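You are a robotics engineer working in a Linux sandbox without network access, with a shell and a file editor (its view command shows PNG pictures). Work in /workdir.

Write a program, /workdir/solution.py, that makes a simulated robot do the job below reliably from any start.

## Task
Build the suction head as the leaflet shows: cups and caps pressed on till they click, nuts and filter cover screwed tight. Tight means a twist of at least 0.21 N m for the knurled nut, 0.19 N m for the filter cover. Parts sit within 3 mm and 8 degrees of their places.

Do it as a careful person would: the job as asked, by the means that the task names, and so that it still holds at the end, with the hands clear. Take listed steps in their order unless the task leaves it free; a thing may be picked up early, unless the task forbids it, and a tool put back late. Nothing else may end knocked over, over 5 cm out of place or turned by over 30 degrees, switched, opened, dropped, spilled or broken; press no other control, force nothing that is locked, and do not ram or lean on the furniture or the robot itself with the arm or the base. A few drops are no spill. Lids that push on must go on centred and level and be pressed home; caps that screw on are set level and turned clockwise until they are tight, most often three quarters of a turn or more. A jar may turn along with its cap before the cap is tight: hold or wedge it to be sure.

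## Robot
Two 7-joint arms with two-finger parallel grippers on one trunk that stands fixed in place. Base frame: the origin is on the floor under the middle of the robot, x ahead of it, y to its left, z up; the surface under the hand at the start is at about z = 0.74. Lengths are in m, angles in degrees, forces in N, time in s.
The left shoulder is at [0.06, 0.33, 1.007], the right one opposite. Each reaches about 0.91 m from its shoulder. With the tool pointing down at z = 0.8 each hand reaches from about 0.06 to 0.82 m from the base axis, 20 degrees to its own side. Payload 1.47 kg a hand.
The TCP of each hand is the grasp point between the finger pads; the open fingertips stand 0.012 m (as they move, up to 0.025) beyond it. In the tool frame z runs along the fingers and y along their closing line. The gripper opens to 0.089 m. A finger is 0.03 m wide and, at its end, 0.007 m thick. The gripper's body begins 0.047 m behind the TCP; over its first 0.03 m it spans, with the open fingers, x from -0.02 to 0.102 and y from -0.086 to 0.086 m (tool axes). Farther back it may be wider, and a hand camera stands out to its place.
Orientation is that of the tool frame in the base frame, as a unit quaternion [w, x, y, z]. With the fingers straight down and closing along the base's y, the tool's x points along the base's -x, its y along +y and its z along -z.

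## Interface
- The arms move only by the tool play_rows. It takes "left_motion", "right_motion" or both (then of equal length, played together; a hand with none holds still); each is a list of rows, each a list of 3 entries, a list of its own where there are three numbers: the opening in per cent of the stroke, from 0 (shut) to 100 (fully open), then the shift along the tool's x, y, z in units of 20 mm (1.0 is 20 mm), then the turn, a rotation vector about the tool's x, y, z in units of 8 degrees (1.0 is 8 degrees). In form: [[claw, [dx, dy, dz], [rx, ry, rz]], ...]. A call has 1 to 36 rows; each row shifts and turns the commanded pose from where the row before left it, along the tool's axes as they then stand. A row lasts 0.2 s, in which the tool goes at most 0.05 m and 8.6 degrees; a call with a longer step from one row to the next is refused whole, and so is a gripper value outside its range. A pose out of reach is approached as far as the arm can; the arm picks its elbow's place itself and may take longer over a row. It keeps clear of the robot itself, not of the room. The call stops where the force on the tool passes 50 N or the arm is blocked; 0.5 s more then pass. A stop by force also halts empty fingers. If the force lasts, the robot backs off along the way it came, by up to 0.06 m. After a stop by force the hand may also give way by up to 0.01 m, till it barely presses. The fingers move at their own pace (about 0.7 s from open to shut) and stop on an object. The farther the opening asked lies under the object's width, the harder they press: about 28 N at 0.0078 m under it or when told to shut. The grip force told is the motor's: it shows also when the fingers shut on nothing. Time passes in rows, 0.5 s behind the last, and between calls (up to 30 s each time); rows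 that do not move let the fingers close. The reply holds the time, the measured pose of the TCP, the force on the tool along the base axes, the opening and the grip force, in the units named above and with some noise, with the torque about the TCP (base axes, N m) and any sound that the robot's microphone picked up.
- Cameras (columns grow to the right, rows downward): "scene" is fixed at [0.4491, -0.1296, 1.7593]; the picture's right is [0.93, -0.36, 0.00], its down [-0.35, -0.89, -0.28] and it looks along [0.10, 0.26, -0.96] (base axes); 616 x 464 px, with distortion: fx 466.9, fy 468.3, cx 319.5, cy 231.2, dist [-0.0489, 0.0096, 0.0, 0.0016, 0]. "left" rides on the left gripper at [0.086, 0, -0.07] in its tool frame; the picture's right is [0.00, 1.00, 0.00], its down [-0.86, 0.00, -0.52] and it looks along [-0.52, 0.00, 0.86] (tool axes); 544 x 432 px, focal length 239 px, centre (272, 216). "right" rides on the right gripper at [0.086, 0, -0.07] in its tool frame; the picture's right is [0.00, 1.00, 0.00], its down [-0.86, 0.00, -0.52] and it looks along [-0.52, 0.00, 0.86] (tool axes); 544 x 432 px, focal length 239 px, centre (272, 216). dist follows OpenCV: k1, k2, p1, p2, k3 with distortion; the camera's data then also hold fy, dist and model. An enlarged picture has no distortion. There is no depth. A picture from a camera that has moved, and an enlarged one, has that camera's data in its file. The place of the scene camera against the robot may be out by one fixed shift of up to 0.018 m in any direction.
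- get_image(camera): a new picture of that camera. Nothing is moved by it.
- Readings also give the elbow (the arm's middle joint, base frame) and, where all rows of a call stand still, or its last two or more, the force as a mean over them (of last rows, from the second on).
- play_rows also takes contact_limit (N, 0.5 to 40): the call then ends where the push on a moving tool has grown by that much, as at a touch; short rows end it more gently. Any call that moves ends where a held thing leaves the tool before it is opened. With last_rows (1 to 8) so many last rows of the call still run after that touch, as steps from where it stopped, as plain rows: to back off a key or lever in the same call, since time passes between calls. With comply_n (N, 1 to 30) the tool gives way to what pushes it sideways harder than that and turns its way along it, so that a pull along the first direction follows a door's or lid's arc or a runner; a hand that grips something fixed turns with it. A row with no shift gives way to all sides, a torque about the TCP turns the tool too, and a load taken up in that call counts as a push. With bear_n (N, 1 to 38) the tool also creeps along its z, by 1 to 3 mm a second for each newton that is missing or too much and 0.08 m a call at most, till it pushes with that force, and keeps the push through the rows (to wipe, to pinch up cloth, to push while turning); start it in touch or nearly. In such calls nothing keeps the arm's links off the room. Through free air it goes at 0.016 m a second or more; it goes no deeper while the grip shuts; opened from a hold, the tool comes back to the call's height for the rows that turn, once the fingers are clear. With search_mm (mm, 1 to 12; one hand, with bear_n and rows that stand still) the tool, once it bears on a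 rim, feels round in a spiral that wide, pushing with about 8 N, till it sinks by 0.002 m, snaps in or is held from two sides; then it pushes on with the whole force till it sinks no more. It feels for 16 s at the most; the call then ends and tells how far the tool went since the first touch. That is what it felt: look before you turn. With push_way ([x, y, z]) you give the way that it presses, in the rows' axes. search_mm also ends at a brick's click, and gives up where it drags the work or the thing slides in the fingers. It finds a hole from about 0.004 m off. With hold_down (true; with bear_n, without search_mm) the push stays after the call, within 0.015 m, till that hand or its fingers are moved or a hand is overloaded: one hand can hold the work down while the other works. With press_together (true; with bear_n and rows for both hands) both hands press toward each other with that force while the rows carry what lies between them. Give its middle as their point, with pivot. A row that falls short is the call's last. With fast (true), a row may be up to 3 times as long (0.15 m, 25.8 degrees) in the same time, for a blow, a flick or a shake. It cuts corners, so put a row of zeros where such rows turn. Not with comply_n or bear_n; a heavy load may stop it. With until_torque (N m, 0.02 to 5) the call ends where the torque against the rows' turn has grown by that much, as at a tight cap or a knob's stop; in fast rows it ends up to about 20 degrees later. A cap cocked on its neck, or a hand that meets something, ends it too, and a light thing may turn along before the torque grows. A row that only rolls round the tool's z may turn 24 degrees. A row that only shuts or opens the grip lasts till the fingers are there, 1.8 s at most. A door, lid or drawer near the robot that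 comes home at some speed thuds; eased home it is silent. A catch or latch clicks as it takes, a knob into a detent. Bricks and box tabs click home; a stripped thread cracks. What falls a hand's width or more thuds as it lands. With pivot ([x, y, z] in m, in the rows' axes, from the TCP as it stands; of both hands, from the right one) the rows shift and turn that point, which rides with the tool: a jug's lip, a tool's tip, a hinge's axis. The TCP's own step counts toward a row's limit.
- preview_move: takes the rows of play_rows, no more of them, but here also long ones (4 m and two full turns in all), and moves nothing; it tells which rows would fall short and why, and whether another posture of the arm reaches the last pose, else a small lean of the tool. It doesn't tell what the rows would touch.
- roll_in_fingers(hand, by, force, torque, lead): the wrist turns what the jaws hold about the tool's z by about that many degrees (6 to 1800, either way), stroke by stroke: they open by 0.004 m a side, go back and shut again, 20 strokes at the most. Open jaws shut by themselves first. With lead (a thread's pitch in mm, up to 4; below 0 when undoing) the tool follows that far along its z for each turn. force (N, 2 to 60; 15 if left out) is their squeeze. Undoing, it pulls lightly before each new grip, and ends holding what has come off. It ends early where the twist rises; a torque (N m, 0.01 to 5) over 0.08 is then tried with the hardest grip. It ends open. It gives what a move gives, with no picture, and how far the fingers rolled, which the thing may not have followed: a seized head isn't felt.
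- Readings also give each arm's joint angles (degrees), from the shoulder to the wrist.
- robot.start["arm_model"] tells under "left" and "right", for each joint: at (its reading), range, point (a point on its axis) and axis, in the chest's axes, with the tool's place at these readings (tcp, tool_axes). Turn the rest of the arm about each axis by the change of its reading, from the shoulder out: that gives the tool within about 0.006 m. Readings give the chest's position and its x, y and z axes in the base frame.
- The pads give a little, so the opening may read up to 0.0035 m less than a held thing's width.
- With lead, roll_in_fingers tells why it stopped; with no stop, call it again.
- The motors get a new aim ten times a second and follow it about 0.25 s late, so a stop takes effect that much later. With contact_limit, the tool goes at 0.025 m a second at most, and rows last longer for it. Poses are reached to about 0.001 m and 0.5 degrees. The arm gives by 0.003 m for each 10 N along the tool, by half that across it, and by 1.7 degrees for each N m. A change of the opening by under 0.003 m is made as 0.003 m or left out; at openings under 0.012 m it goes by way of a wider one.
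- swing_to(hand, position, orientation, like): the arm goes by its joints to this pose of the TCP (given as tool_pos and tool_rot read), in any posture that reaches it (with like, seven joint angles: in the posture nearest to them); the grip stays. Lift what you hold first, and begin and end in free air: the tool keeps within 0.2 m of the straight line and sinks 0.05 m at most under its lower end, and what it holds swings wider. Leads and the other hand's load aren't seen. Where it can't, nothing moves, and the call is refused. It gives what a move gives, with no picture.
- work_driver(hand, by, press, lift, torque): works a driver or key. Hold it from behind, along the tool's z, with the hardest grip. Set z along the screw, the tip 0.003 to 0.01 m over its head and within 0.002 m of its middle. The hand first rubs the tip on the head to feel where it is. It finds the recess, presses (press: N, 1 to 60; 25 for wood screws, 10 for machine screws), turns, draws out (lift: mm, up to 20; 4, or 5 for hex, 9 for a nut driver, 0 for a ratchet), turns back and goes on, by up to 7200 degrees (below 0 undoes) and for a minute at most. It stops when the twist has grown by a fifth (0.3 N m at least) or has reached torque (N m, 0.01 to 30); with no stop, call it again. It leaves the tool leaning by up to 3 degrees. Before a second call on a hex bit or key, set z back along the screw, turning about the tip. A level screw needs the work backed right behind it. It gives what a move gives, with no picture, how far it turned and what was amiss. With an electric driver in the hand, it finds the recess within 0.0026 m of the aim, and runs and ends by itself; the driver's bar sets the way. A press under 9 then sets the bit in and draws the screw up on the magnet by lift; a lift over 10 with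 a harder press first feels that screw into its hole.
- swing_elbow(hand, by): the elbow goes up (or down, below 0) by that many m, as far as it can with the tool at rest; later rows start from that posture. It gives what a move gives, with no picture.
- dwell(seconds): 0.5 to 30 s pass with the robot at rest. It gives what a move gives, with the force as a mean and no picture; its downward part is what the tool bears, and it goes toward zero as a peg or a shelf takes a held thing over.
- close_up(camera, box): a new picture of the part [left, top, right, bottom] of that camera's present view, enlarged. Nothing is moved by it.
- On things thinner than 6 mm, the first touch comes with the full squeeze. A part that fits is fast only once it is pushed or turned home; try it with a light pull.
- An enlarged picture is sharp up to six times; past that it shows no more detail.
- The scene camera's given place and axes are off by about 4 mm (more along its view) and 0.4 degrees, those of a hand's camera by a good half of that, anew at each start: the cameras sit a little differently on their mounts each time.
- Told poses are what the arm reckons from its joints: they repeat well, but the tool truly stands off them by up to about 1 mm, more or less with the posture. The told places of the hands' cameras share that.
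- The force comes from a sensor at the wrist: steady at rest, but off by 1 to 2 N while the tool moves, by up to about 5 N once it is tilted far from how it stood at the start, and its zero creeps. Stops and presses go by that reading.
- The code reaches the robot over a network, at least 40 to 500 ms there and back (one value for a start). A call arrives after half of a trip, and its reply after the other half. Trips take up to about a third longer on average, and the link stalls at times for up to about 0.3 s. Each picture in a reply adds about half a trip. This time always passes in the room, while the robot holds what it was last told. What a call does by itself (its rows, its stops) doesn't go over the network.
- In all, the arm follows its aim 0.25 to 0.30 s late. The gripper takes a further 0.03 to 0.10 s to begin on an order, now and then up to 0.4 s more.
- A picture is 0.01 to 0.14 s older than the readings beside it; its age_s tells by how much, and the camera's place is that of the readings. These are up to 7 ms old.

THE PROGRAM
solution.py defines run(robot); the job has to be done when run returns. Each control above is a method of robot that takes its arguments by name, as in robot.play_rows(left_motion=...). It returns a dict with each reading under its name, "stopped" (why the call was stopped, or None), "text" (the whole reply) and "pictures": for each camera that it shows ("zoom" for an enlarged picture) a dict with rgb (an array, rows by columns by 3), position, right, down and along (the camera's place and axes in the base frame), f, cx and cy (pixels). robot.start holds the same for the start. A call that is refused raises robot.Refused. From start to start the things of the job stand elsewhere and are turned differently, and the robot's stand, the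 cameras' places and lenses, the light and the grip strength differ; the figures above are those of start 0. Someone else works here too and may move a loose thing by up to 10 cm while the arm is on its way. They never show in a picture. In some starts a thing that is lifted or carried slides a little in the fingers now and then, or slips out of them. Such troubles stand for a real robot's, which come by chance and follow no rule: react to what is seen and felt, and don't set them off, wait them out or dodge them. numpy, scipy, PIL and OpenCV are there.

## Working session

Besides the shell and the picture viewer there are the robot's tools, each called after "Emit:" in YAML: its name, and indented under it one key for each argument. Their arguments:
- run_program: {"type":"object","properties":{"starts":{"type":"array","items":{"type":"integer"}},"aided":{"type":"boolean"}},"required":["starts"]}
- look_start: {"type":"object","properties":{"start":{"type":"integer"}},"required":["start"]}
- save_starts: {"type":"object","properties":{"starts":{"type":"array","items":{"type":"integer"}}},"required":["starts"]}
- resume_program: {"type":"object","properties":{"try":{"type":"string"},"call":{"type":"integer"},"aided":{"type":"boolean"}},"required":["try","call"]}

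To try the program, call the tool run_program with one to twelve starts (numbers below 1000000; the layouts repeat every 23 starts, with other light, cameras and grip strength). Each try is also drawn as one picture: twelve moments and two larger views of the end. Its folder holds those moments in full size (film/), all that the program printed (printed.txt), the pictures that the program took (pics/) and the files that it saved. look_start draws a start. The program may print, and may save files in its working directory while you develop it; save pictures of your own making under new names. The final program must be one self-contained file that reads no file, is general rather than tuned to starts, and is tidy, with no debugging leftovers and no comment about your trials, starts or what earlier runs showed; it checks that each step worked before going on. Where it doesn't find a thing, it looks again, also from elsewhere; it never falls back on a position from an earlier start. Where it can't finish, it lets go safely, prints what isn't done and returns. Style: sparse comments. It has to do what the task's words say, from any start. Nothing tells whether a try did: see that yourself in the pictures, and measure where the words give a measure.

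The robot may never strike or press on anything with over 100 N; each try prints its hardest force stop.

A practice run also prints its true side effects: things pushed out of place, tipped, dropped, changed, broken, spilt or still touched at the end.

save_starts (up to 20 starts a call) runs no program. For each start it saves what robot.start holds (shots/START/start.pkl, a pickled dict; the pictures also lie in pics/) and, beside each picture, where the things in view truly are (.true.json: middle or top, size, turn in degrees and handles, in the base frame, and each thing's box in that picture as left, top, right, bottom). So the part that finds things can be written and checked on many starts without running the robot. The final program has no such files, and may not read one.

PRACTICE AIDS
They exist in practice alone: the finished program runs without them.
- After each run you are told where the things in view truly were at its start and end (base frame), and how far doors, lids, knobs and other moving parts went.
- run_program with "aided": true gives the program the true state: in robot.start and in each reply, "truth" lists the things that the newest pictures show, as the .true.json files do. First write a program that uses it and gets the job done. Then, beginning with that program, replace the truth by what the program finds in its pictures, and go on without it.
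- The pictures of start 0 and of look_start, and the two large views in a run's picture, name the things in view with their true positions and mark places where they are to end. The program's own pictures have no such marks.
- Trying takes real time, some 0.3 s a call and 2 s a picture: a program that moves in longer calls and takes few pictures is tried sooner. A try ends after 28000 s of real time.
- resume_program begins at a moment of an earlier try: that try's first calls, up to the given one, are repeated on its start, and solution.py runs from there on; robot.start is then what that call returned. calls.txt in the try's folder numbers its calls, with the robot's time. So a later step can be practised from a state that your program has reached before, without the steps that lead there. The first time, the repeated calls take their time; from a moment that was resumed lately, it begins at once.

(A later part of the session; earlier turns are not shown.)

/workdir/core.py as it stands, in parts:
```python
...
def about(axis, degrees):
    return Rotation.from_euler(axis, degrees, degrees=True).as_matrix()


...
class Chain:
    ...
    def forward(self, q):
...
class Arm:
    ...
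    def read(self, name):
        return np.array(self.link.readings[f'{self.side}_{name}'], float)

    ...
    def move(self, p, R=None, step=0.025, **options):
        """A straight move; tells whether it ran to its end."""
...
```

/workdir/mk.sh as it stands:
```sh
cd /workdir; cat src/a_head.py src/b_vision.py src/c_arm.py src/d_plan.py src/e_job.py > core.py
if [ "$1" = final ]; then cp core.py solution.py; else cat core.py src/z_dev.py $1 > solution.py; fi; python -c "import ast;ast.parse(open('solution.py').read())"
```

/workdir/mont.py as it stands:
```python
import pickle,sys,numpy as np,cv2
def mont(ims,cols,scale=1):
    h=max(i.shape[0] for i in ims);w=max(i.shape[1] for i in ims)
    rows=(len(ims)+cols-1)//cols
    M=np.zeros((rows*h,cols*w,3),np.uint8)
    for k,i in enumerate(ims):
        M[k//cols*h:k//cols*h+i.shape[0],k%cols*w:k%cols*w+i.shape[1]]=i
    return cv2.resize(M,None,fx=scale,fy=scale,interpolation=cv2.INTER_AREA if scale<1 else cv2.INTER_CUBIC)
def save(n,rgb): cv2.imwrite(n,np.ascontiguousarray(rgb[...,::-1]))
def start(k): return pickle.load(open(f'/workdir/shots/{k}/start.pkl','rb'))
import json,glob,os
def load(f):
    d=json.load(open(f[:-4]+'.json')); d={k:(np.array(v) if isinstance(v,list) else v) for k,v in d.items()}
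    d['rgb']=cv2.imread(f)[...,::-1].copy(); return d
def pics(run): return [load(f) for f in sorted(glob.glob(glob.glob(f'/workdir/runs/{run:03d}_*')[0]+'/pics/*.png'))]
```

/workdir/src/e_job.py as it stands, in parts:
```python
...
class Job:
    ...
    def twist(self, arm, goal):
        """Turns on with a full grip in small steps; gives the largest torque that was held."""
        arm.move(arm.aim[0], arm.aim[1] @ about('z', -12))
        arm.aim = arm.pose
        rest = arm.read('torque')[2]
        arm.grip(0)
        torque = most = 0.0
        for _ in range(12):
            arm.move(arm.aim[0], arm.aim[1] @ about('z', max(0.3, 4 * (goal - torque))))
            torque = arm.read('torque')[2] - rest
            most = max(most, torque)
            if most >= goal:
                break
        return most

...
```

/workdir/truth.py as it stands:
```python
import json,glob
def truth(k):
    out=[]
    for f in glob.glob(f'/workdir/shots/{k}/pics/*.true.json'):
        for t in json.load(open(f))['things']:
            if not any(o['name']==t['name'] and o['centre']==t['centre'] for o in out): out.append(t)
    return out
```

```bash
cd /workdir && python - <<'EOF'
s=open('src/e_job.py').read()
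s=s.replace("""        arm.move(arm.aim[0], arm.aim[1] @ about('z', -12))
        arm.aim = arm.pose
""","""        q = arm.read('joint angles')
        if abs(q[6]) > 140:
            p, R = arm.aim
            arm.move(p, R @ arm.chain.forward(q)[1].T @ arm.chain.forward(np.append(q[:6], np.sign(q[6]) * 135))[1]
                     if False else arm.chain.forward(np.append(q[:6], np.sign(q[6]) * 135))[1] @ arm.chain.forward(q)[1].T @ R)
""")
a=s.index("        q = arm.read('joint angles')\n        if abs(q[6]) > 140:"); b=s.index("        rest = arm.read('torque')[2]")
s=s[:a]+"""        q = arm.read('joint angles')
        _, R, _, axes = arm.chain.forward(q)
        back = (np.clip(q[6], -135, 135) - q[6]) * np.sign(axes[6] @ R[:, 2])
        arm.move(arm.aim[0], arm.aim[1] @ about('z', back))
"""+s[b:]
open('src/e_job.py','w').write(s)
EOF
sh mk.sh; OMP_NUM_THREADS=1 python mock.py 3 | cut -c1-260
```

```text
3 cpu11 sim795 barR18* nutL0* nutL0 nutL0* capR0 capR60 capR0* capR0 capR60 capR0* ringL-12* ringL0* ringL-6* ringL-6* cupR0* cupR0* cupR0* cupR0* filterR0* coverR0*
```

Emit:
run_program:
  starts: [100,101,102,103]

```text
start 100: the program ran to its end; ended at 1472 s after 725 calls; force stops 0; side effects: none; picture: runs/012_start100/film.png
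truly, at the start (base frame, m): spacer ring middle [0.675, 0.315, 0.746], turned 77.0 degrees; spacer ring middle [0.692, 0.383, 0.746], turned -54.0 degrees; spacer ring middle [0.591, 0.453, 0.746], turned -142.0 degrees; spacer ring middle [0.785, 0.345, 0.746], turned 103.0 degrees; stop bar middle [0.461, 0.376, 0.748], turned 53.0 degrees; air filter middle [0.721, -0.116, 0.757], turned -97.0 degrees; suction cup middle [0.741, 0.029, 0.757], turned -62.0 degrees; suction cup middle [0.739, -0.233, 0.757], turned 115.0 degrees; suction cup middle [0.471, 0.038, 0.757], turned -9.0 degrees; suction cup middle [0.465, -0.319, 0.757], turned 74.0 degrees; blanking cap middle [0.569, 0.289, 0.748], turned -128.0 degrees; knurled nut middle [0.741, 0.19, 0.748], turned -7.0 degrees; blanking cap middle [0.467, -0.219, 0.748], turned 38.0 degrees; knurled nut middle [0.365, 0.129, 0.748], turned 110.0 degrees; filter cover middle [0.568, -0.21, 0.766], turned -36.0 degrees
truly, at the end (base frame, m): spacer ring middle [0.631, 0.135, 0.789], turned 76.0 degrees; spacer ring middle [0.57, 0.134, 0.789], turned -55.0 degrees; spacer ring middle [0.57, 0.015, 0.789], turned -142.0 degrees; spacer ring middle [0.63, 0.015, 0.789], turned 104.0 degrees; stop bar middle [0.6, 0.195, 0.786], turned 90.0 degrees; air filter middle [0.721, -0.116, 0.757], turned -97.0 degrees; suction cup middle [0.63, 0.135, 0.812], turned -66.0 degrees; suction cup middle [0.63, 0.015, 0.814], turned 109.0 degrees; suction cup middle [0.57, 0.135, 0.812], turned -7.0 degrees; suction cup middle [0.465, -0.319, 0.757], turned 74.0 degrees; blanking cap middle [0.57, 0.075, 0.797], turned 70.0 degrees; knurled nut middle [0.566, 0.195, 0.802], turned -64.0 degrees; blanking cap middle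 [0.63, 0.075, 0.797], turned -139.0 degrees; knurled nut middle [0.634, 0.195, 0.802], turned 85.0 degrees; filter cover middle [0.568, -0.21, 0.766], turned -36.0 degrees
t where it was; looking again.
[582] The suction cup is not where it was; looking again.
[586] The suction cup is not where it was; looking again.
[590] The suction cup is not where it was; looking again.
[594] The suction cup is not where it was; looking again.
[598] The suction cup is not where it was; looking again.
[602] The suction cup is not where it was; looking again.
[604] Setback: the suction cup cannot be made out from close by.
[606] The suction cup is not where it was; looking again.
[610] The suction cup is not where it was; looking again.
[614] The suction cup is not where it was; looking again.
[618] The suction cup is not where it was; looking again.
[622] The suction cup is not where it was; looking again.
[626] The suction cup is not where it was; looking again.
[630] The suction cup is not where it was; looking again.
[634] The suction cup is not where it was; looking again.
[638] The suction cup is not where it was; looking again.
[642] The suction cup is not where it was; looking again.
[644] Setback: the suction cup cannot be made out from close by.
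[646] The suction cup is not where it was; looking again.
[650] The suction cup is not where it was; looking again.
[654] The suction cup is not where it was; looking again.
[658] The suction cup is not where it was; looking again.
[662] The suction cup is not where it was; looking again.
[666] The suction cup is not where it was; looking again.
[670] The suction cup is not where it was; looking again.
[674] The suction cup is not where it was; looking again.
[678] The suction cup is not where it was; looking again.
[682] The suction cup is not where it was; looking again.
[684] Setback: the suction cup cannot be made out from close by.
[686] The suction cup is not where it was; looking again.
[690] The suction cup is not where it was; looking again.
[694] The suction cup is not where it was; looking again.
[698] The suction cup is not where it was; looking again.
[702] The suction cup is not where it was; looking again.
[706] The suction cup is not where it was; looking again.
[710] The suction cup is not where it was; looking again.
[714] The suction cup is not where it was; looking again.
[718] The suction cup is not where it was; looking again.
[722] The suction cup is not where it was; looking again.
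[724] Setback: the suction cup cannot be made out from close by.
[724] Stopping: the suction cup could not be fitted.
[725] Not done: suction cup, suction cup, air filter, filter cover.

start 101: the program ran to its end; ended at 1428 s after 643 calls; force stops 0; side effects: none; picture: runs/012_start101/film.png
truly, at the start (base frame, m): spacer ring middle [0.775, 0.044, 0.746], turned 12.0 degrees; spacer ring middle [0.759, 0.233, 0.746], turned -24.0 degrees; spacer ring middle [0.688, 0.328, 0.746], turned -66.0 degrees; spacer ring middle [0.387, 0.139, 0.746], turned 66.0 degrees; stop bar middle [0.691, -0.008, 0.748], turned 13.0 degrees; air filter middle [0.671, -0.388, 0.757], turned 165.0 degrees; suction cup middle [0.497, -0.366, 0.757], turned -129.0 degrees; suction cup middle [0.458, -0.22, 0.757], turned 143.0 degrees; suction cup middle [0.682, -0.213, 0.757], turned 168.0 degrees; suction cup middle [0.617, -0.234, 0.757], turned -62.0 degrees; blanking cap middle [0.779, -0.256, 0.748], turned 42.0 degrees; knurled nut middle [0.462, 0.159, 0.748], turned 121.0 degrees; blanking cap middle [0.486, 0.107, 0.748], turned -116.0 degrees; knurled nut middle [0.577, 0.243, 0.748], turned -148.0 degrees; filter cover middle [0.461, -0.026, 0.766], turned -28.0 degrees
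truly, at the end (base frame, m): spacer ring middle [0.63, 0.085, 0.789], turned 13.0 degrees; spacer ring middle [0.631, -0.035, 0.789], turned -23.0 degrees; spacer ring middle [0.57, -0.035, 0.789], turned -67.0 degrees; spacer ring middle [0.57, 0.085, 0.789], turned 66.0 degrees; stop bar middle [0.6, 0.145, 0.786], turned 90.0 degrees; air filter middle [0.671, -0.388, 0.757], turned 165.0 degrees; suction cup middle [0.497, -0.366, 0.757], turned -129.0 degrees; suction cup middle [0.458, -0.22, 0.757], turned 143.0 degrees; suction cup middle [0.63, 0.085, 0.814], turned 176.0 degrees; suction cup middle [0.617, -0.234, 0.757], turned -62.0 degrees; blanking cap middle [0.57, 0.025, 0.797], turned -94.0 degrees; knurled nut middle [0.566, 0.145, 0.802], turned 139.0 degrees; blanking cap middle [0.63, 0.025, 0.797], turned 73.0 degrees; knurled nut middle [0.634, 0.145, 0.802], turned -172.0 degrees; filter cover middle [0.461, -0.026, 0.766], turned -28.0 degrees
ain.
[500] The suction cup is not where it was; looking again.
[504] The suction cup is not where it was; looking again.
[508] The suction cup is not where it was; looking again.
[512] The suction cup is not where it was; looking again.
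[516] The suction cup is not where it was; looking again.
[520] The suction cup is not where it was; looking again.
[522] Setback: the suction cup cannot be made out from close by.
[524] The suction cup is not where it was; looking again.
[528] The suction cup is not where it was; looking again.
[532] The suction cup is not where it was; looking again.
[536] The suction cup is not where it was; looking again.
[540] The suction cup is not where it was; looking again.
[544] The suction cup is not where it was; looking again.
[548] The suction cup is not where it was; looking again.
[552] The suction cup is not where it was; looking again.
[556] The suction cup is not where it was; looking again.
[560] The suction cup is not where it was; looking again.
[562] Setback: the suction cup cannot be made out from close by.
[564] The suction cup is not where it was; looking again.
[568] The suction cup is not where it was; looking again.
[572] The suction cup is not where it was; looking again.
[576] The suction cup is not where it was; looking again.
[580] The suction cup is not where it was; looking again.
[584] The suction cup is not where it was; looking again.
[588] The suction cup is not where it was; looking again.
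[592] The suction cup is not where it was; looking again.
[596] The suction cup is not where it was; looking again.
[600] The suction cup is not where it was; looking again.
[602] Setback: the suction cup cannot be made out from close by.
[604] The suction cup is not where it was; looking again.
[608] The suction cup is not where it was; looking again.
[612] The suction cup is not where it was; looking again.
[616] The suction cup is not where it was; looking again.
[620] The suction cup is not where it was; looking again.
[624] The suction cup is not where it was; looking again.
[628] The suction cup is not where it was; looking again.
[632] The suction cup is not where it was; looking again.
[636] The suction cup is not where it was; looking again.
[640] The suction cup is not where it was; looking again.
[642] Setback: the suction cup cannot be made out from close by.
[642] Stopping: the suction cup could not be fitted.
[643] Not done: suction cup, suction cup, suction cup, suction cup, air filter, filter cover.

start 102: the program ran to its end; ended at 1418 s after 702 calls; force stops 0; side effects: none; picture: runs/012_start102/film.png
truly, at the start (base frame, m): spacer ring middle [0.729, 0.204, 0.746], turned -154.0 degrees; spacer ring middle [0.719, 0.048, 0.746], turned -102.0 degrees; spacer ring middle [0.709, 0.002, 0.746], turned -97.0 degrees; spacer ring middle [0.72, 0.155, 0.746], turned 102.0 degrees; stop bar middle [0.43, 0.018, 0.748], turned 155.0 degrees; air filter middle [0.494, -0.291, 0.757], turned -113.0 degrees; suction cup middle [0.416, -0.101, 0.757], turned -155.0 degrees; suction cup middle [0.515, 0.074, 0.757], turned -129.0 degrees; suction cup middle [0.5, -0.177, 0.757], turned -50.0 degrees; suction cup middle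 [0.78, -0.221, 0.757], turned -99.0 degrees; blanking cap middle [0.618, 0.201, 0.748], turned -94.0 degrees; knurled nut middle [0.422, 0.118, 0.748], turned -23.0 degrees; blanking cap middle [0.777, -0.306, 0.748], turned 41.0 degrees; knurled nut middle [0.811, 0.002, 0.748], turned 65.0 degrees; filter cover middle [0.673, -0.185, 0.766], turned 102.0 degrees
truly, at the end (base frame, m): spacer ring middle [0.57, -0.036, 0.789], turned -154.0 degrees; spacer ring middle [0.63, 0.084, 0.789], turned -102.0 degrees; spacer ring middle [0.57, 0.084, 0.789], turned -96.0 degrees; spacer ring middle [0.63, -0.036, 0.789], turned 96.0 degrees; stop bar middle [0.6, 0.144, 0.786], turned 90.0 degrees; air filter middle [0.494, -0.291, 0.757], turned -113.0 degrees; suction cup middle [0.57, 0.085, 0.812], turned -153.0 degrees; suction cup middle [0.63, 0.085, 0.812], turned -133.0 degrees; suction cup middle [0.63, -0.035, 0.814], turned -46.0 degrees; suction cup middle [0.78, -0.221, 0.757], turned -99.0 degrees; blanking cap middle [0.63, 0.025, 0.797], turned -55.0 degrees; knurled nut middle [0.634, 0.145, 0.802], turned -40.0 degrees; blanking cap middle [0.57, 0.025, 0.797], turned -107.0 degrees; knurled nut middle [0.566, 0.145, 0.802], turned 71.0 degrees; filter cover middle [0.673, -0.185, 0.766], turned 102.0 degrees
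t where it was; looking again.
[559] The suction cup is not where it was; looking again.
[563] The suction cup is not where it was; looking again.
[567] The suction cup is not where it was; looking again.
[571] The suction cup is not where it was; looking again.
[575] The suction cup is not where it was; looking again.
[579] The suction cup is not where it was; looking again.
[581] Setback: the suction cup cannot be made out from close by.
[583] The suction cup is not where it was; looking again.
[587] The suction cup is not where it was; looking again.
[591] The suction cup is not where it was; looking again.
[595] The suction cup is not where it was; looking again.
[599] The suction cup is not where it was; looking again.
[603] The suction cup is not where it was; looking again.
[607] The suction cup is not where it was; looking again.
[611] The suction cup is not where it was; looking again.
[615] The suction cup is not where it was; looking again.
[619] The suction cup is not where it was; looking again.
[621] Setback: the suction cup cannot be made out from close by.
[623] The suction cup is not where it was; looking again.
[627] The suction cup is not where it was; looking again.
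[631] The suction cup is not where it was; looking again.
[635] The suction cup is not where it was; looking again.
[639] The suction cup is not where it was; looking again.
[643] The suction cup is not where it was; looking again.
[647] The suction cup is not where it was; looking again.
[651] The suction cup is not where it was; looking again.
[655] The suction cup is not where it was; looking again.
[659] The suction cup is not where it was; looking again.
[661] Setback: the suction cup cannot be made out from close by.
[663] The suction cup is not where it was; looking again.
[667] The suction cup is not where it was; looking again.
[671] The suction cup is not where it was; looking again.
[675] The suction cup is not where it was; looking again.
[679] The suction cup is not where it was; looking again.
[683] The suction cup is not where it was; looking again.
[687] The suction cup is not where it was; looking again.
[691] The suction cup is not where it was; looking again.
[695] The suction cup is not where it was; looking again.
[699] The suction cup is not where it was; looking again.
[701] Setback: the suction cup cannot be made out from close by.
[701] Stopping: the suction cup could not be fitted.
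[702] Not done: suction cup, suction cup, air filter, filter cover.

start 103: the program ran to its end; ended at 1081 s after 528 calls; force stops 0; side effects: none; picture: runs/012_start103/film.png
truly, at the start (base frame, m): spacer ring middle [0.49, 0.38, 0.746], turned -103.0 degrees; spacer ring middle [0.795, 0.374, 0.746], turned -95.0 degrees; spacer ring middle [0.712, 0.02, 0.746], turned -90.0 degrees; spacer ring middle [0.504, 0.197, 0.746], turned -81.0 degrees; stop bar middle [0.784, 0.493, 0.748], turned 169.0 degrees; air filter middle [0.726, -0.157, 0.757], turned 119.0 degrees; suction cup middle [0.584, -0.234, 0.757], turned 40.0 degrees; suction cup middle [0.508, 0.121, 0.757], turned 3.0 degrees; suction cup middle [0.445, -0.069, 0.757], turned 44.0 degrees; suction cup middle [0.739, -0.042, 0.757], turned 179.0 degrees; blanking cap middle [0.506, -0.107, 0.748], turned -69.0 degrees; knurled nut middle [0.534, 0.301, 0.748], turned -96.0 degrees; blanking cap middle [0.654, -0.112, 0.748], turned 0.0 degrees; knurled nut middle [0.432, 0.399, 0.748], turned 30.0 degrees; filter cover middle [0.443, 0.079, 0.766], turned 24.0 degrees
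truly, at the end (base frame, m): spacer ring middle [0.795, 0.374, 0.746], turned -95.0 degrees; spacer ring middle [0.712, 0.02, 0.746], turned -90.0 degrees; spacer ring middle [0.504, 0.197, 0.746], turned -81.0 degrees; stop bar middle [0.601, 0.246, 0.786], turned 90.0 degrees; air filter middle [0.726, -0.157, 0.757], turned 119.0 degrees; suction cup middle [0.584, -0.234, 0.757], turned 40.0 degrees; suction cup middle [0.508, 0.121, 0.757], turned 3.0 degrees; suction cup middle [0.445, -0.069, 0.757], turned 46.0 degrees; suction cup middle [0.739, -0.042, 0.757], turned 179.0 degrees; blanking cap middle [0.453, 0.042, 0.748], turned 97.0 degrees; knurled nut middle [0.634, 0.245, 0.802], turned -87.0 degrees; blanking cap middle [0.326, -0.101, 0.753], turned 174.0 degrees; knurled nut middle [0.566, 0.245, 0.802], turned 142.0 degrees; filter cover middle [0.443, 0.079, 0.766], turned 24.0 degrees
[35] Setback: the stop bar is not held so that it can be fitted.
[75] The knurled nut has not found its seat; feeling for it.
[84] The knurled nut took 2123 degrees and 0.29 N m.
[99] The knurled nut has not found its seat; feeling for it.
[119] The knurled nut took 2133 degrees and 0.26 N m.
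[131] Setback: the blanking cap slipped out of the fingers.
[186] Setback: the fingers did not close on the blanking cap.
[527] Stopping: the blanking cap could not be fitted.
[528] Not done: blanking cap, blanking cap, spacer ring, spacer ring, spacer ring, spacer ring, suction cup, suction cup, suction cup, suction cup, air filter, filter cover.
```

```bash
cd /workdir && cat > lg.sh <<'EOF'
# usage: lg.sh run start from to
awk -v a=$3 -v b=$4 '/^[0-9]+ /{n=$1} n>=a&&n<=b' /workdir/runs/$(printf %03d $1)_start$2/log.txt | sed -e 's/stopped in row \([0-9]*\) ([a-z]* hand): the force on the tool changed.*/CONTACT r\1/' -e 's/<fill<build//; s/<fit<fill//; s/<fill//; s/<build//;s/play<//; s/  */ /g' | cut -c1-${5:-170}
EOF
grep -n "cup" runs/012_start101/log.txt | grep -v seen | head -8 | cut -c1-150; sh lg.sh 12 101 286 335
```

```text
371:  plan ('right', 'cup [ 0.6809 -0.2141  0.757 ] up1.0 d0.8', array([ 0.6799, -0.2141,  0.7754]), 'toolz', array([ 0.1 , -0.  , -0.99]), 'cost 0.9'
377:  plan ('right', 'cup [ 0.6809 -0.2136  0.757 ] up1.0 d0.2', array([ 0.6809, -0.2136,  0.774 ]), 'toolz', array([ 0.,  0., -1.]), 'cost -0.5') Tru
400:## The suction cup has not clicked; pressing it from above.
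415:## Setback: the suction cup does not click.
420:  plan ('right', 'cup [0.6195 0.0846 0.795 ] up1.0 d2.1', array([0.6185, 0.0846, 0.8134]), 'toolz', array([ 0.1 , -0.  , -0.99]), 'cost 2.9') True
424:## The suction cup is not where it was; looking again.
434:  plan ('left', 'cup [0.6233 0.0843 0.795 ] up1.0 d1.7', array([0.6233, 0.0843, 0.812 ]), 'toolz', array([ 0.,  0., -1.]), 'cost 2.5') True 0.7s
440:## The suction cup is not where it was; looking again.
286 t734 l move<go<insert [ 0.6289 -0.0352 0.8388] F [0.2, 1.1, -0.4] Tz -0.03 g 0.0183 28.3 
287 t737 l move<feel<insert [ 0.6287 -0.0354 0.8114] F [-0.1, 0.9, -0.1] Tz -0.02 g 0.0183 27.6 ['CONTACT r10
288 t738 l move<feel<insert [ 0.6285 -0.035 0.8114] F [-0.2, -0.2, 2.2] Tz -0.01 g 0.0183 28.1 
289 t739 l grip<let_go<fit [ 0.6281 -0.0346 0.8085] F [-0.2, 0.8, -0.5] Tz -0.01 g 0.0297 0.1 
290 t741 l move<lift<let_go [ 0.6284 -0.0344 0.8688] F [0.2, 0.8, 0.1] Tz -0.01 g 0.0297 0.1 
291 l look<fit pic 56
## Fitted: spacer ring.
 plan ('left', 'ring [0.6868 0.3283 0.746 ] up1.0 d1.1', array([0.6868, 0.3283, 0.767 ]), 'toolz', array([ 0., 0., -1.]), 'cost 0.0') True 0.1s
292 t743 l grip<approach [ 0.6281 -0.0342 0.8687] F [0.1, 0.9, -0.3] Tz -0.01 g 0.0885 0.1 
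293 t746 l swing<travel<approach [0.6872 0.3267 0.827 ] F [-0.2, 0.9, -0.4] Tz 0.0 g 0.0885 0.1 [2, 39, -2, 86, 1, 55, -1] 
294 l look<approach pic 57
 seen in 57 ring [0.6869 0.3283 0.746 ] up1.0 d0.2 missing []
 plan ('left', 'ring [0.6869 0.3283 0.746 ] up1.0 d0.2', array([0.6869, 0.3283, 0.767 ]), 'toolz', array([ 0., 0., -1.]), 'cost -0.5') True 0.0s
295 t748 l move<go<take [0.6873 0.3271 0.7874] F [0.3, 0.7, -0.8] Tz 0.01 g 0.0324 0.1 
296 t750 l move<go<take [0.6869 0.3298 0.7861] F [-0.1, 0.9, -0.6] Tz 0.01 g 0.0324 0.2 
297 t750 l move<go<take [0.6866 0.3278 0.7871] F [-0.1, 0.8, -0.5] Tz 0.0 g 0.0324 0.2 
298 t752 l grip<take [0.6866 0.3283 0.7872] F [0.0, 0.9, -0.5] Tz 0.0 g 0.0324 0.1 
299 t754 l move<feel<take [0.687 0.3282 0.7675] F [-0.3, 0.7, -0.2] Tz 0.0 g 0.0324 0.0 
300 t755 l grip<take [0.687 0.3278 0.7678] F [0.0, 0.9, -0.2] Tz 0.0 g 0.0183 27.5 
301 t756 l move<lift<take [0.6869 0.3279 0.8275] F [-0.3, 0.7, -0.9] Tz 0.0 g 0.0183 28.1 
302 l look<inspect<take pic 58
303 t758 l move<go<travel [0.6866 0.3267 0.8686] F [-0.7, 1.2, -0.5] Tz 0.01 g 0.0183 27.9 
304 t759 l move<go<travel [0.6872 0.328 0.8674] F [-0.3, 0.8, -0.3] Tz 0.0 g 0.0183 27.9 
305 t761 l swing<travel<insert<fit [ 0.5681 -0.0352 0.8676] F [-0.2, 1.0, -0.4] Tz 0.01 g 0.0183 27.7 [35, 35, 1, 84, 0, 60, 36] 
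306 t762 l move<go<travel [ 0.5686 -0.0354 0.8562] F [-0.1, 1.0, -0.3] Tz 0.0 g 0.0183 27.8 
307 l look<inspect<insert<fit pic 59
308 t764 l move<go<insert [ 0.5688 -0.0345 0.839 ] F [0.0, 0.9, 0.0] Tz 0.0 g 0.0183 28.3 
309 t767 l move<feel<insert [ 0.5691 -0.0354 0.8106] F [-0.3, 0.8, 0.3] Tz 0.0 g 0.0183 27.9 ['CONTACT r10
310 t768 l move<feel<insert [ 0.5691 -0.0351 0.8106] F [-0.2, 0.2, 2.5] Tz 0.0 g 0.0183 27.6 
311 t770 l grip<let_go<fit [ 0.5688 -0.0345 0.8082] F [-0.2, 1.1, -0.2] Tz 0.0 g 0.0297 0.2 
312 t771 l move<lift<let_go [ 0.5688 -0.0346 0.8681] F [-0.1, 0.7, -1.2] Tz -0.01 g 0.0297 0.0 
313 l look<fit pic 60
## Fitted: spacer ring.
 plan ('right', 'cup [ 0.6809 -0.2141 0.757 ] up1.0 d0.8', array([ 0.6799, -0.2141, 0.7754]), 'toolz', array([ 0.1 , -0. , -0.99]), 'cost 0.9') True 0.2s
314 t775 l swing<travel<park<use [0.3008 0.5997 1.0199] F [0.0, 0.9, -0.3] Tz 0.0 g 0.0297 0.0 [-49, -23, 1, 130, 0, 72, -48] 
315 t777 r grip<approach [ 0.3003 -0.6005 1.02 ] F [-0.1, 0.4, 0.6] Tz 0.02 g 0.0888 0.1 
316 t779 r swing<travel<approach [ 0.68 -0.2129 0.8343] F [0.3, 0.8, 0.0] Tz 0.02 g 0.0888 0.0 [11, 35, 0, 92, -2, 48, 12] 
317 r look<approach pic 61
 seen in 61 cup [ 0.6809 -0.2136 0.757 ] up1.0 d0.2; cup [ 0.6154 -0.2348 0.757 ] up1.0 d0.3 missing []
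 plan ('right', 'cup [ 0.6809 -0.2136 0.757 ] up1.0 d0.2', array([ 0.6809, -0.2136, 0.774 ]), 'toolz', array([ 0., 0., -1.]), 'cost -0.5') True 0.1s
318 t782 r move<go<take [ 0.6813 -0.2137 0.8156] F [0.2, 0.3, 0.7] Tz 0.02 g 0.0459 0.0 
319 t783 r grip<take [ 0.6813 -0.2138 0.8157] F [0.2, 0.4, 0.8] Tz 0.02 g 0.0459 0.1 
320 t786 r move<feel<take [ 0.6811 -0.2137 0.7743] F [-0.2, 0.6, 0.7] Tz 0.02 g 0.0459 0.0 
321 t788 r grip<take [ 0.6814 -0.2137 0.775 ] F [-0.6, 0.5, 3.1] Tz 0.01 g 0.0285 4.4 
322 t790 r move<lift<take [ 0.6802 -0.2141 0.8339] F [0.2, 0.8, 0.4] Tz 0.02 g 0.0285 4.2 
323 r look<inspect<take pic 62
324 t792 r swing<travel<insert<fit [0.6298 0.085 0.8749] F [0.1, 0.6, 0.2] Tz 0.01 g 0.0285 3.8 [35, 59, 3, 43, -3, 78, 37] 
325 r look<inspect<insert<fit pic 63
326 t794 r move<go<insert [0.63 0.0846 0.8456] F [0.2, 0.8, 0.5] Tz 0.02 g 0.0285 4.2 
327 t796 r move<feel<insert [0.6308 0.0848 0.8385] F [-0.2, 0.6, 0.8] Tz 0.02 g 0.0285 4.9 ['CONTACT r5
328 t798 r move<feel<insert [0.6307 0.0847 0.8353] F [-0.2, 0.7, 0.2] Tz 0.01 g 0.0285 3.8 ['CONTACT r5
329 t799 r move<feel<insert [0.6298 0.0852 0.834 ] F [0.1, 0.7, 3.6] Tz 0.01 g 0.0279 4.2 
330 t801 r grip<press<fit [0.6298 0.0849 0.8344] F [-0.9, 0.3, 5.1] Tz 0.02 g 0.0225 25.8 
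331 t802 r move<push_home<press [0.6302 0.085 0.8344] F [-0.9, 0.5, 6.1] Tz 0.02 g 0.0225 25.0 
332 t803 r move<push_home<press [0.6302 0.085 0.8342] F [0.1, 0.0, 6.7] Tz 0.03 g 0.0243 26.9 
333 t804 r move<push_home<press [0.6294 0.0847 0.8263] F [-0.3, 0.9, 0.6] Tz 0.01 g 0.0324 28.1 
334 t805 r move<push_home<press [0.6294 0.0848 0.8258] F [-0.5, 0.1, 1.9] Tz 0.02 g 0.0324 27.8 
335 t806 r move<push_home<press [0.6294 0.0847 0.8259] F [-0.5, -0.1, 3.7] Tz 0.01 g 0.0324 28.3 
```

```bash
cd /workdir && sh lg.sh 12 101 336 356 130; echo; grep -n "push_home\|press" runs/012_start100/log.txt | cut -d: -f2 | sed -e 's/play<//;s/<fit<fill//;s/<fit//' -e 's/Tz [-0-9.]*//' | cut -c1-120 | head -60; python -c "
from mont import *
P=sorted(glob.glob('runs/012_start101/pics/*.png'))
save('view/a.png',mont([load(P[i])['rgb'] for i in (61,62,63,64,65,66)],3,.8))"
```

```text
336 t808 r move<push_home<press [0.6301 0.0851 0.8257] F [-1.3, -0.8, 6.1] Tz 0.01 g 0.0324 28.3 
337 t809 r move<push_home<press [0.6296 0.0845 0.826 ] F [0.2, 1.0, 1.1] Tz 0.02 g 0.0324 28.3 
338 t810 r grip<let_go<press [0.6296 0.0845 0.8259] F [-0.1, 0.3, 0.0] Tz 0.02 g 0.0441 0.1 
339 t811 r move<lift<let_go [0.6299 0.084 0.8867] F [0.1, 0.4, 1.0] Tz 0.02 g 0.0441 0.1 
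## The suction cup has not clicked; pressing it from above.
340 t813 r grip<press<fit [0.6297 0.0844 0.8858] F [0.2, 0.5, 0.4] Tz 0.02 g 0.0219 0.0 
341 t814 r move<go<press [0.6283 0.085 0.8731] F [0.1, 0.6, 0.5] Tz 0.02 g 0.0219 0.0 
342 t815 r move<go<press [0.6299 0.0838 0.8716] F [0.0, 0.7, 0.6] Tz 0.02 g 0.0219 0.0 
343 t818 r move<feel<press [0.6299 0.0843 0.8553] F [-0.4, 0.3, 1.0] Tz 0.03 g 0.0219 0.1 ['CONTACT r10
344 t819 r move<feel<press [0.6301 0.0846 0.8552] F [-0.5, 0.1, 3.2] Tz 0.02 g 0.0219 0.0 
345 t820 r move<push_home<press [0.63 0.0844 0.8552] F [-0.6, 0.4, 5.1] Tz 0.02 g 0.0219 0.1 
346 t821 r move<push_home<press [0.6303 0.0846 0.8551] F [-1.8, -0.8, 6.6] Tz 0.02 g 0.0219 0.1 
347 t822 r move<push_home<press [0.6303 0.0845 0.8551] F [-1.9, -0.5, 7.7] Tz 0.02 g 0.0219 0.0 
348 t823 r move<push_home<press [0.6302 0.0845 0.855 ] F [-1.5, -1.0, 10.1] Tz 0.01 g 0.0225 0.7 
349 t824 r move<push_home<press [0.6302 0.0846 0.855 ] F [-1.8, -1.4, 11.1] Tz 0.01 g 0.0228 0.9 
350 t826 r move<push_home<press [0.6302 0.0847 0.8549] F [-2.6, -1.9, 13.5] Tz 0.01 g 0.0228 1.0 
351 t827 r move<push_home<press [0.6302 0.0845 0.8549] F [-2.3, -1.4, 14.5] Tz 0.02 g 0.0228 1.0 
352 t828 r move<push_home<press [0.6282 0.0833 0.8552] F [0.0, 1.3, 1.9] Tz 0.02 g 0.0219 0.2 
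353 t829 r move<lift<press [0.6284 0.0834 0.8946] F [0.1, 0.8, 0.3] Tz 0.01 g 0.0219 0.1 
## Setback: the suction cup does not click.
354 t830 r grip<recover [0.6285 0.0834 0.8946] F [0.1, 0.9, 0.3] Tz 0.01 g 0.0888 0.0 
355 t832 r move<lift<recover [0.6292 0.0836 0.9205] F [-0.4, 0.6, 0.6] Tz 0.01 g 0.0888 0.0 
356 r look<recover pic 64
 seen in 64 cup [ 0.456 -0.224 0.757] up1.0 d1.1; cup [0.6195 0.0846 0.795 ] up1.0 d2.1; cover [ 0.4498 -0.0312 0.763 ] up0.0 d2.6
 plan ('right', 'cup [0.6195 0.0846 0.795 ] up1.0 d2.1', array([0.6185, 0.0846, 0.8134]), 'toolz', array([ 0.1 , -0. , -0.99]), 'c

176 t552 l grip<press [0.6299 0.0745 0.8176] F [-1.7, 0.6, -0.3]  g 0.0163 25.8  
177 t554 l move<push_home<press [0.6299 0.0745 0.8176] F [-1.6, 0.9, -0.4]  g 0.0163 25.8  
178 t555 l grip<let_go<press [0.6299 0.0745 0.8176] F [-1.1, 0.6, -0.4]  g 0.0272 0.2  
233 t627 l grip<press [0.5696 0.0748 0.8179] F [-0.9, -0.6, -0.5]  g 0.0168 25.7  
234 t628 l move<push_home<press [0.5696 0.0748 0.818 ] F [-1.1, -0.6, -0.6]  g 0.0163 26.2  
235 t629 l grip<let_go<press [0.5696 0.0748 0.8179] F [-0.7, 0.2, -0.5]  g 0.0275 0.0  
333 t755 l grip<press [0.6293 0.1338 0.8317] F [0.1, -1.9, -0.6]  g 0.0312 26.2  
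334 t756 l move<push_home<press [0.6294 0.1339 0.8314] F [-0.8, -2.2, 0.7]  g 0.0317 25.4  
335 t757 l move<push_home<press [0.6295 0.1339 0.8298] F [-1.1, -2.3, 1.7]  g 0.0317 25.6  
336 t758 l move<push_home<press [0.6292 0.1336 0.8289] F [0.1, -1.9, 0.6]  g 0.0317 25.9  
337 t759 l move<push_home<press [0.6291 0.1338 0.8271] F [-0.4, -1.5, 2.5]  g 0.0317 26.1  
338 t760 l move<push_home<press [0.6291 0.1339 0.827 ] F [-1.4, -1.2, 4.3]  g 0.0317 25.6  
339 t761 l move<push_home<press [0.6292 0.1339 0.827 ] F [-2.0, -0.7, 5.8]  g 0.0317 25.6  
340 t762 l move<push_home<press [0.6291 0.134  0.8271] F [0.5, -1.8, 0.5]  g 0.0317 25.0  
341 t763 l grip<let_go<press [0.6286 0.1348 0.8272] F [-1.1, 0.7, -0.4]  g 0.0435 0.0  
## The suction cup has not clicked; pressing it from above.
343 t765 l grip<press [0.6288 0.1355 0.8873] F [-0.9, 0.5, -0.6]  g 0.0216 0.2  
344 t766 l move<go<press [0.6404 0.1277 0.8733] F [-0.9, 0.5, -0.5]  g 0.0216 0.1  
345 t769 l move<feel<press [0.6408 0.1287 0.8574] F [-0.9, 0.8, 0.7]  g 0.0216 0.1  ['stopped in row 10 (left hand)
346 t771 l move<feel<press [0.6413 0.1287 0.8573] F [-1.0, 0.7, 0.7]  g 0.0211 0.1  ['stopped in row 2 (left hand)
347 t772 l move<push_home<press [0.6411 0.1286 0.8573] F [-0.4, 1.6, 2.6]  g 0.0211 0.1  
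348 t772 l move<push_home<press [0.6411 0.1285 0.8571] F [-0.8, 1.6, 4.0]  g 0.0211 0.0  
349 t774 l move<push_home<press [0.6414 0.1285 0.8569] F [-1.7, 0.8, 6.4]  g 0.0211 0.0  
350 t774 l move<push_home<press [0.6414 0.1284 0.8568] F [-1.5, 1.5, 7.6]  g 0.0211 0.0  
351 t775 l move<push_home<press [0.6415 0.1283 0.8567] F [-2.0, 1.8, 9.1]  g 0.0216 0.0  
352 t776 l move<push_home<press [0.6418 0.128  0.8564] F [-2.3, 1.8, 10.7]  g 0.0216 0.0  
353 t777 l move<push_home<press [0.6423 0.1278 0.856 ] F [-2.1, 1.2, 11.7]  g 0.0216 0.1  
354 t778 l move<push_home<press [0.6422 0.1284 0.8553] F [-3.0, 1.5, 13.5]  g 0.0216 0.8  ['heard
355 t779 l move<push_home<press [0.6405 0.1291 0.856 ] F [1.4, 0.8, 1.7]  g 0.0211 0.0  
356 t780 l move<lift<press [0.6399 0.1285 0.8947] F [-1.4, 0.6, -0.8]  g 0.0216 0.0  
375 t804 l grip<press [0.5711 0.1345 0.8352] F [-0.9, 0.5, 1.9]  g 0.0232 24.2  
376 t805 l move<push_home<press [0.5712 0.1344 0.8351] F [-1.7, 0.7, 3.6]  g 0.0232 24.5  
377 t807 l move<push_home<press [0.5703 0.1343 0.8318] F [-1.1, 1.4, -1.2]  g 0.0333 26.1  
378 t809 l move<push_home<press [0.5706 0.1344 0.8297] F [-0.8, 0.8, -0.5]  g 0.0333 25.8  
379 t810 l move<push_home<press [0.5706 0.1343 0.8285] F [-0.6, 0.6, -0.4]  g 0.0333 25.7  
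380 t810 l move<push_home<press [0.5708 0.1344 0.8266] F [-0.5, 0.6, -0.2]  g 0.0333 25.5  
381 t811 l move<push_home<press [0.5709 0.1344 0.8265] F [-1.1, 1.0, 1.4]  g 0.0333 25.9  
382 t812 l move<push_home<press [0.5708 0.1345 0.8264] F [-1.2, 0.4, 4.4]  g 0.0333 26.1  
383 t813 l move<push_home<press [0.5709 0.1345 0.8263] F [-2.1, 0.8, 6.2]  g 0.0333 26.0  
384 t814 l move<push_home<press [0.5702 0.1349 0.8264] F [-0.8, 0.5, 0.1]  g 0.0333 26.5  
385 t815 l grip<let_go<press [0.5702 0.1349 0.8263] F [-0.9, 0.6, -0.6]  g 0.0435 0.0  
## The suction cup has not clicked; pressing it from above.
387 t818 l grip<press [0.5707 0.1347 0.8865] F [-0.7, 0.6, -0.5]  g 0.0216 0.1  
388 t819 l move<go<press [0.5694 0.1346 0.8716] F [-0.7, 0.8, -0.3]  g 0.0216 0.1  
389 t822 l move<feel<press [0.57   0.1346 0.8562] F [-1.1, 0.6, 0.3]  g 0.0221 0.6  ['stopped in row 10 (left hand)
390 t823 l move<feel<press [0.57   0.1346 0.8563] F [-1.2, 0.6, 0.2]  g 0.0221 0.6  ['stopped in row 2 (left hand)
391 t824 l move<push_home<press [0.57   0.1349 0.8562] F [-1.5, 0.8, 3.1]  g 0.0221 0.5  
392 t825 l move<push_home<press [0.5702 0.1347 0.8561] F [-2.5, 1.1, 5.0]  g 0.0221 0.4  
393 t826 l move<push_home<press [0.5701 0.1348 0.8561] F [-2.5, 0.5, 6.3]  g 0.0221 0.3  
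394 t826 l move<push_home<press [0.5701 0.1346 0.856 ] F [-2.4, 1.4, 8.8]  g 0.0221 0.2  
395 t827 l move<push_home<press [0.5703 0.1346 0.8559] F [-4.1, 1.3, 10.9]  g 0.0221 0.4  
396 t828 l move<push_home<press [0.5702 0.1345 0.8558] F [-3.6, 1.3, 13.0]  g 0.0221 0.5  
397 t829 l move<push_home<press [0.5702 0.1345 0.8557] F [-4.0, 1.6, 14.6]  g 0.0221 0.6  
398 t830 l move<push_home<press [0.57   0.1345 0.8546] F [-5.7, 2.4, 16.5]  g 0.0221 1.1  ['heard
399 t831 l move<push_home<press [0.5684 0.1354 0.8547] F [0.3, 0.1, 1.5]  g 0.0221 0.0  
400 t832 l move<lift<press [0.5677 0.1359 0.8942] F [-0.8, 0.6, -0.6]  g 0.0216 0.0  
419 t859 r grip<press [0.6297 0.014  0.8288] F [0.7, 1.8, -0.9]  g 0.0317 25.9  
420 t860 r move<push_home<press [0.6295 0.0139 0.8282] F [-0.4, 0.7, 0.0]  g 0.0317 25.4  
421 t861 r move<push_home<press [0.6296 0.0142 0.827 ] F [-0.6, 0.6, -0.1]  g 0.0317 25.7  
422 t862 r move<push_home<press [0.6295 0.014  0.8253] F [1.3, 2.0, 0.2]  g 0.0317 25.5  
```

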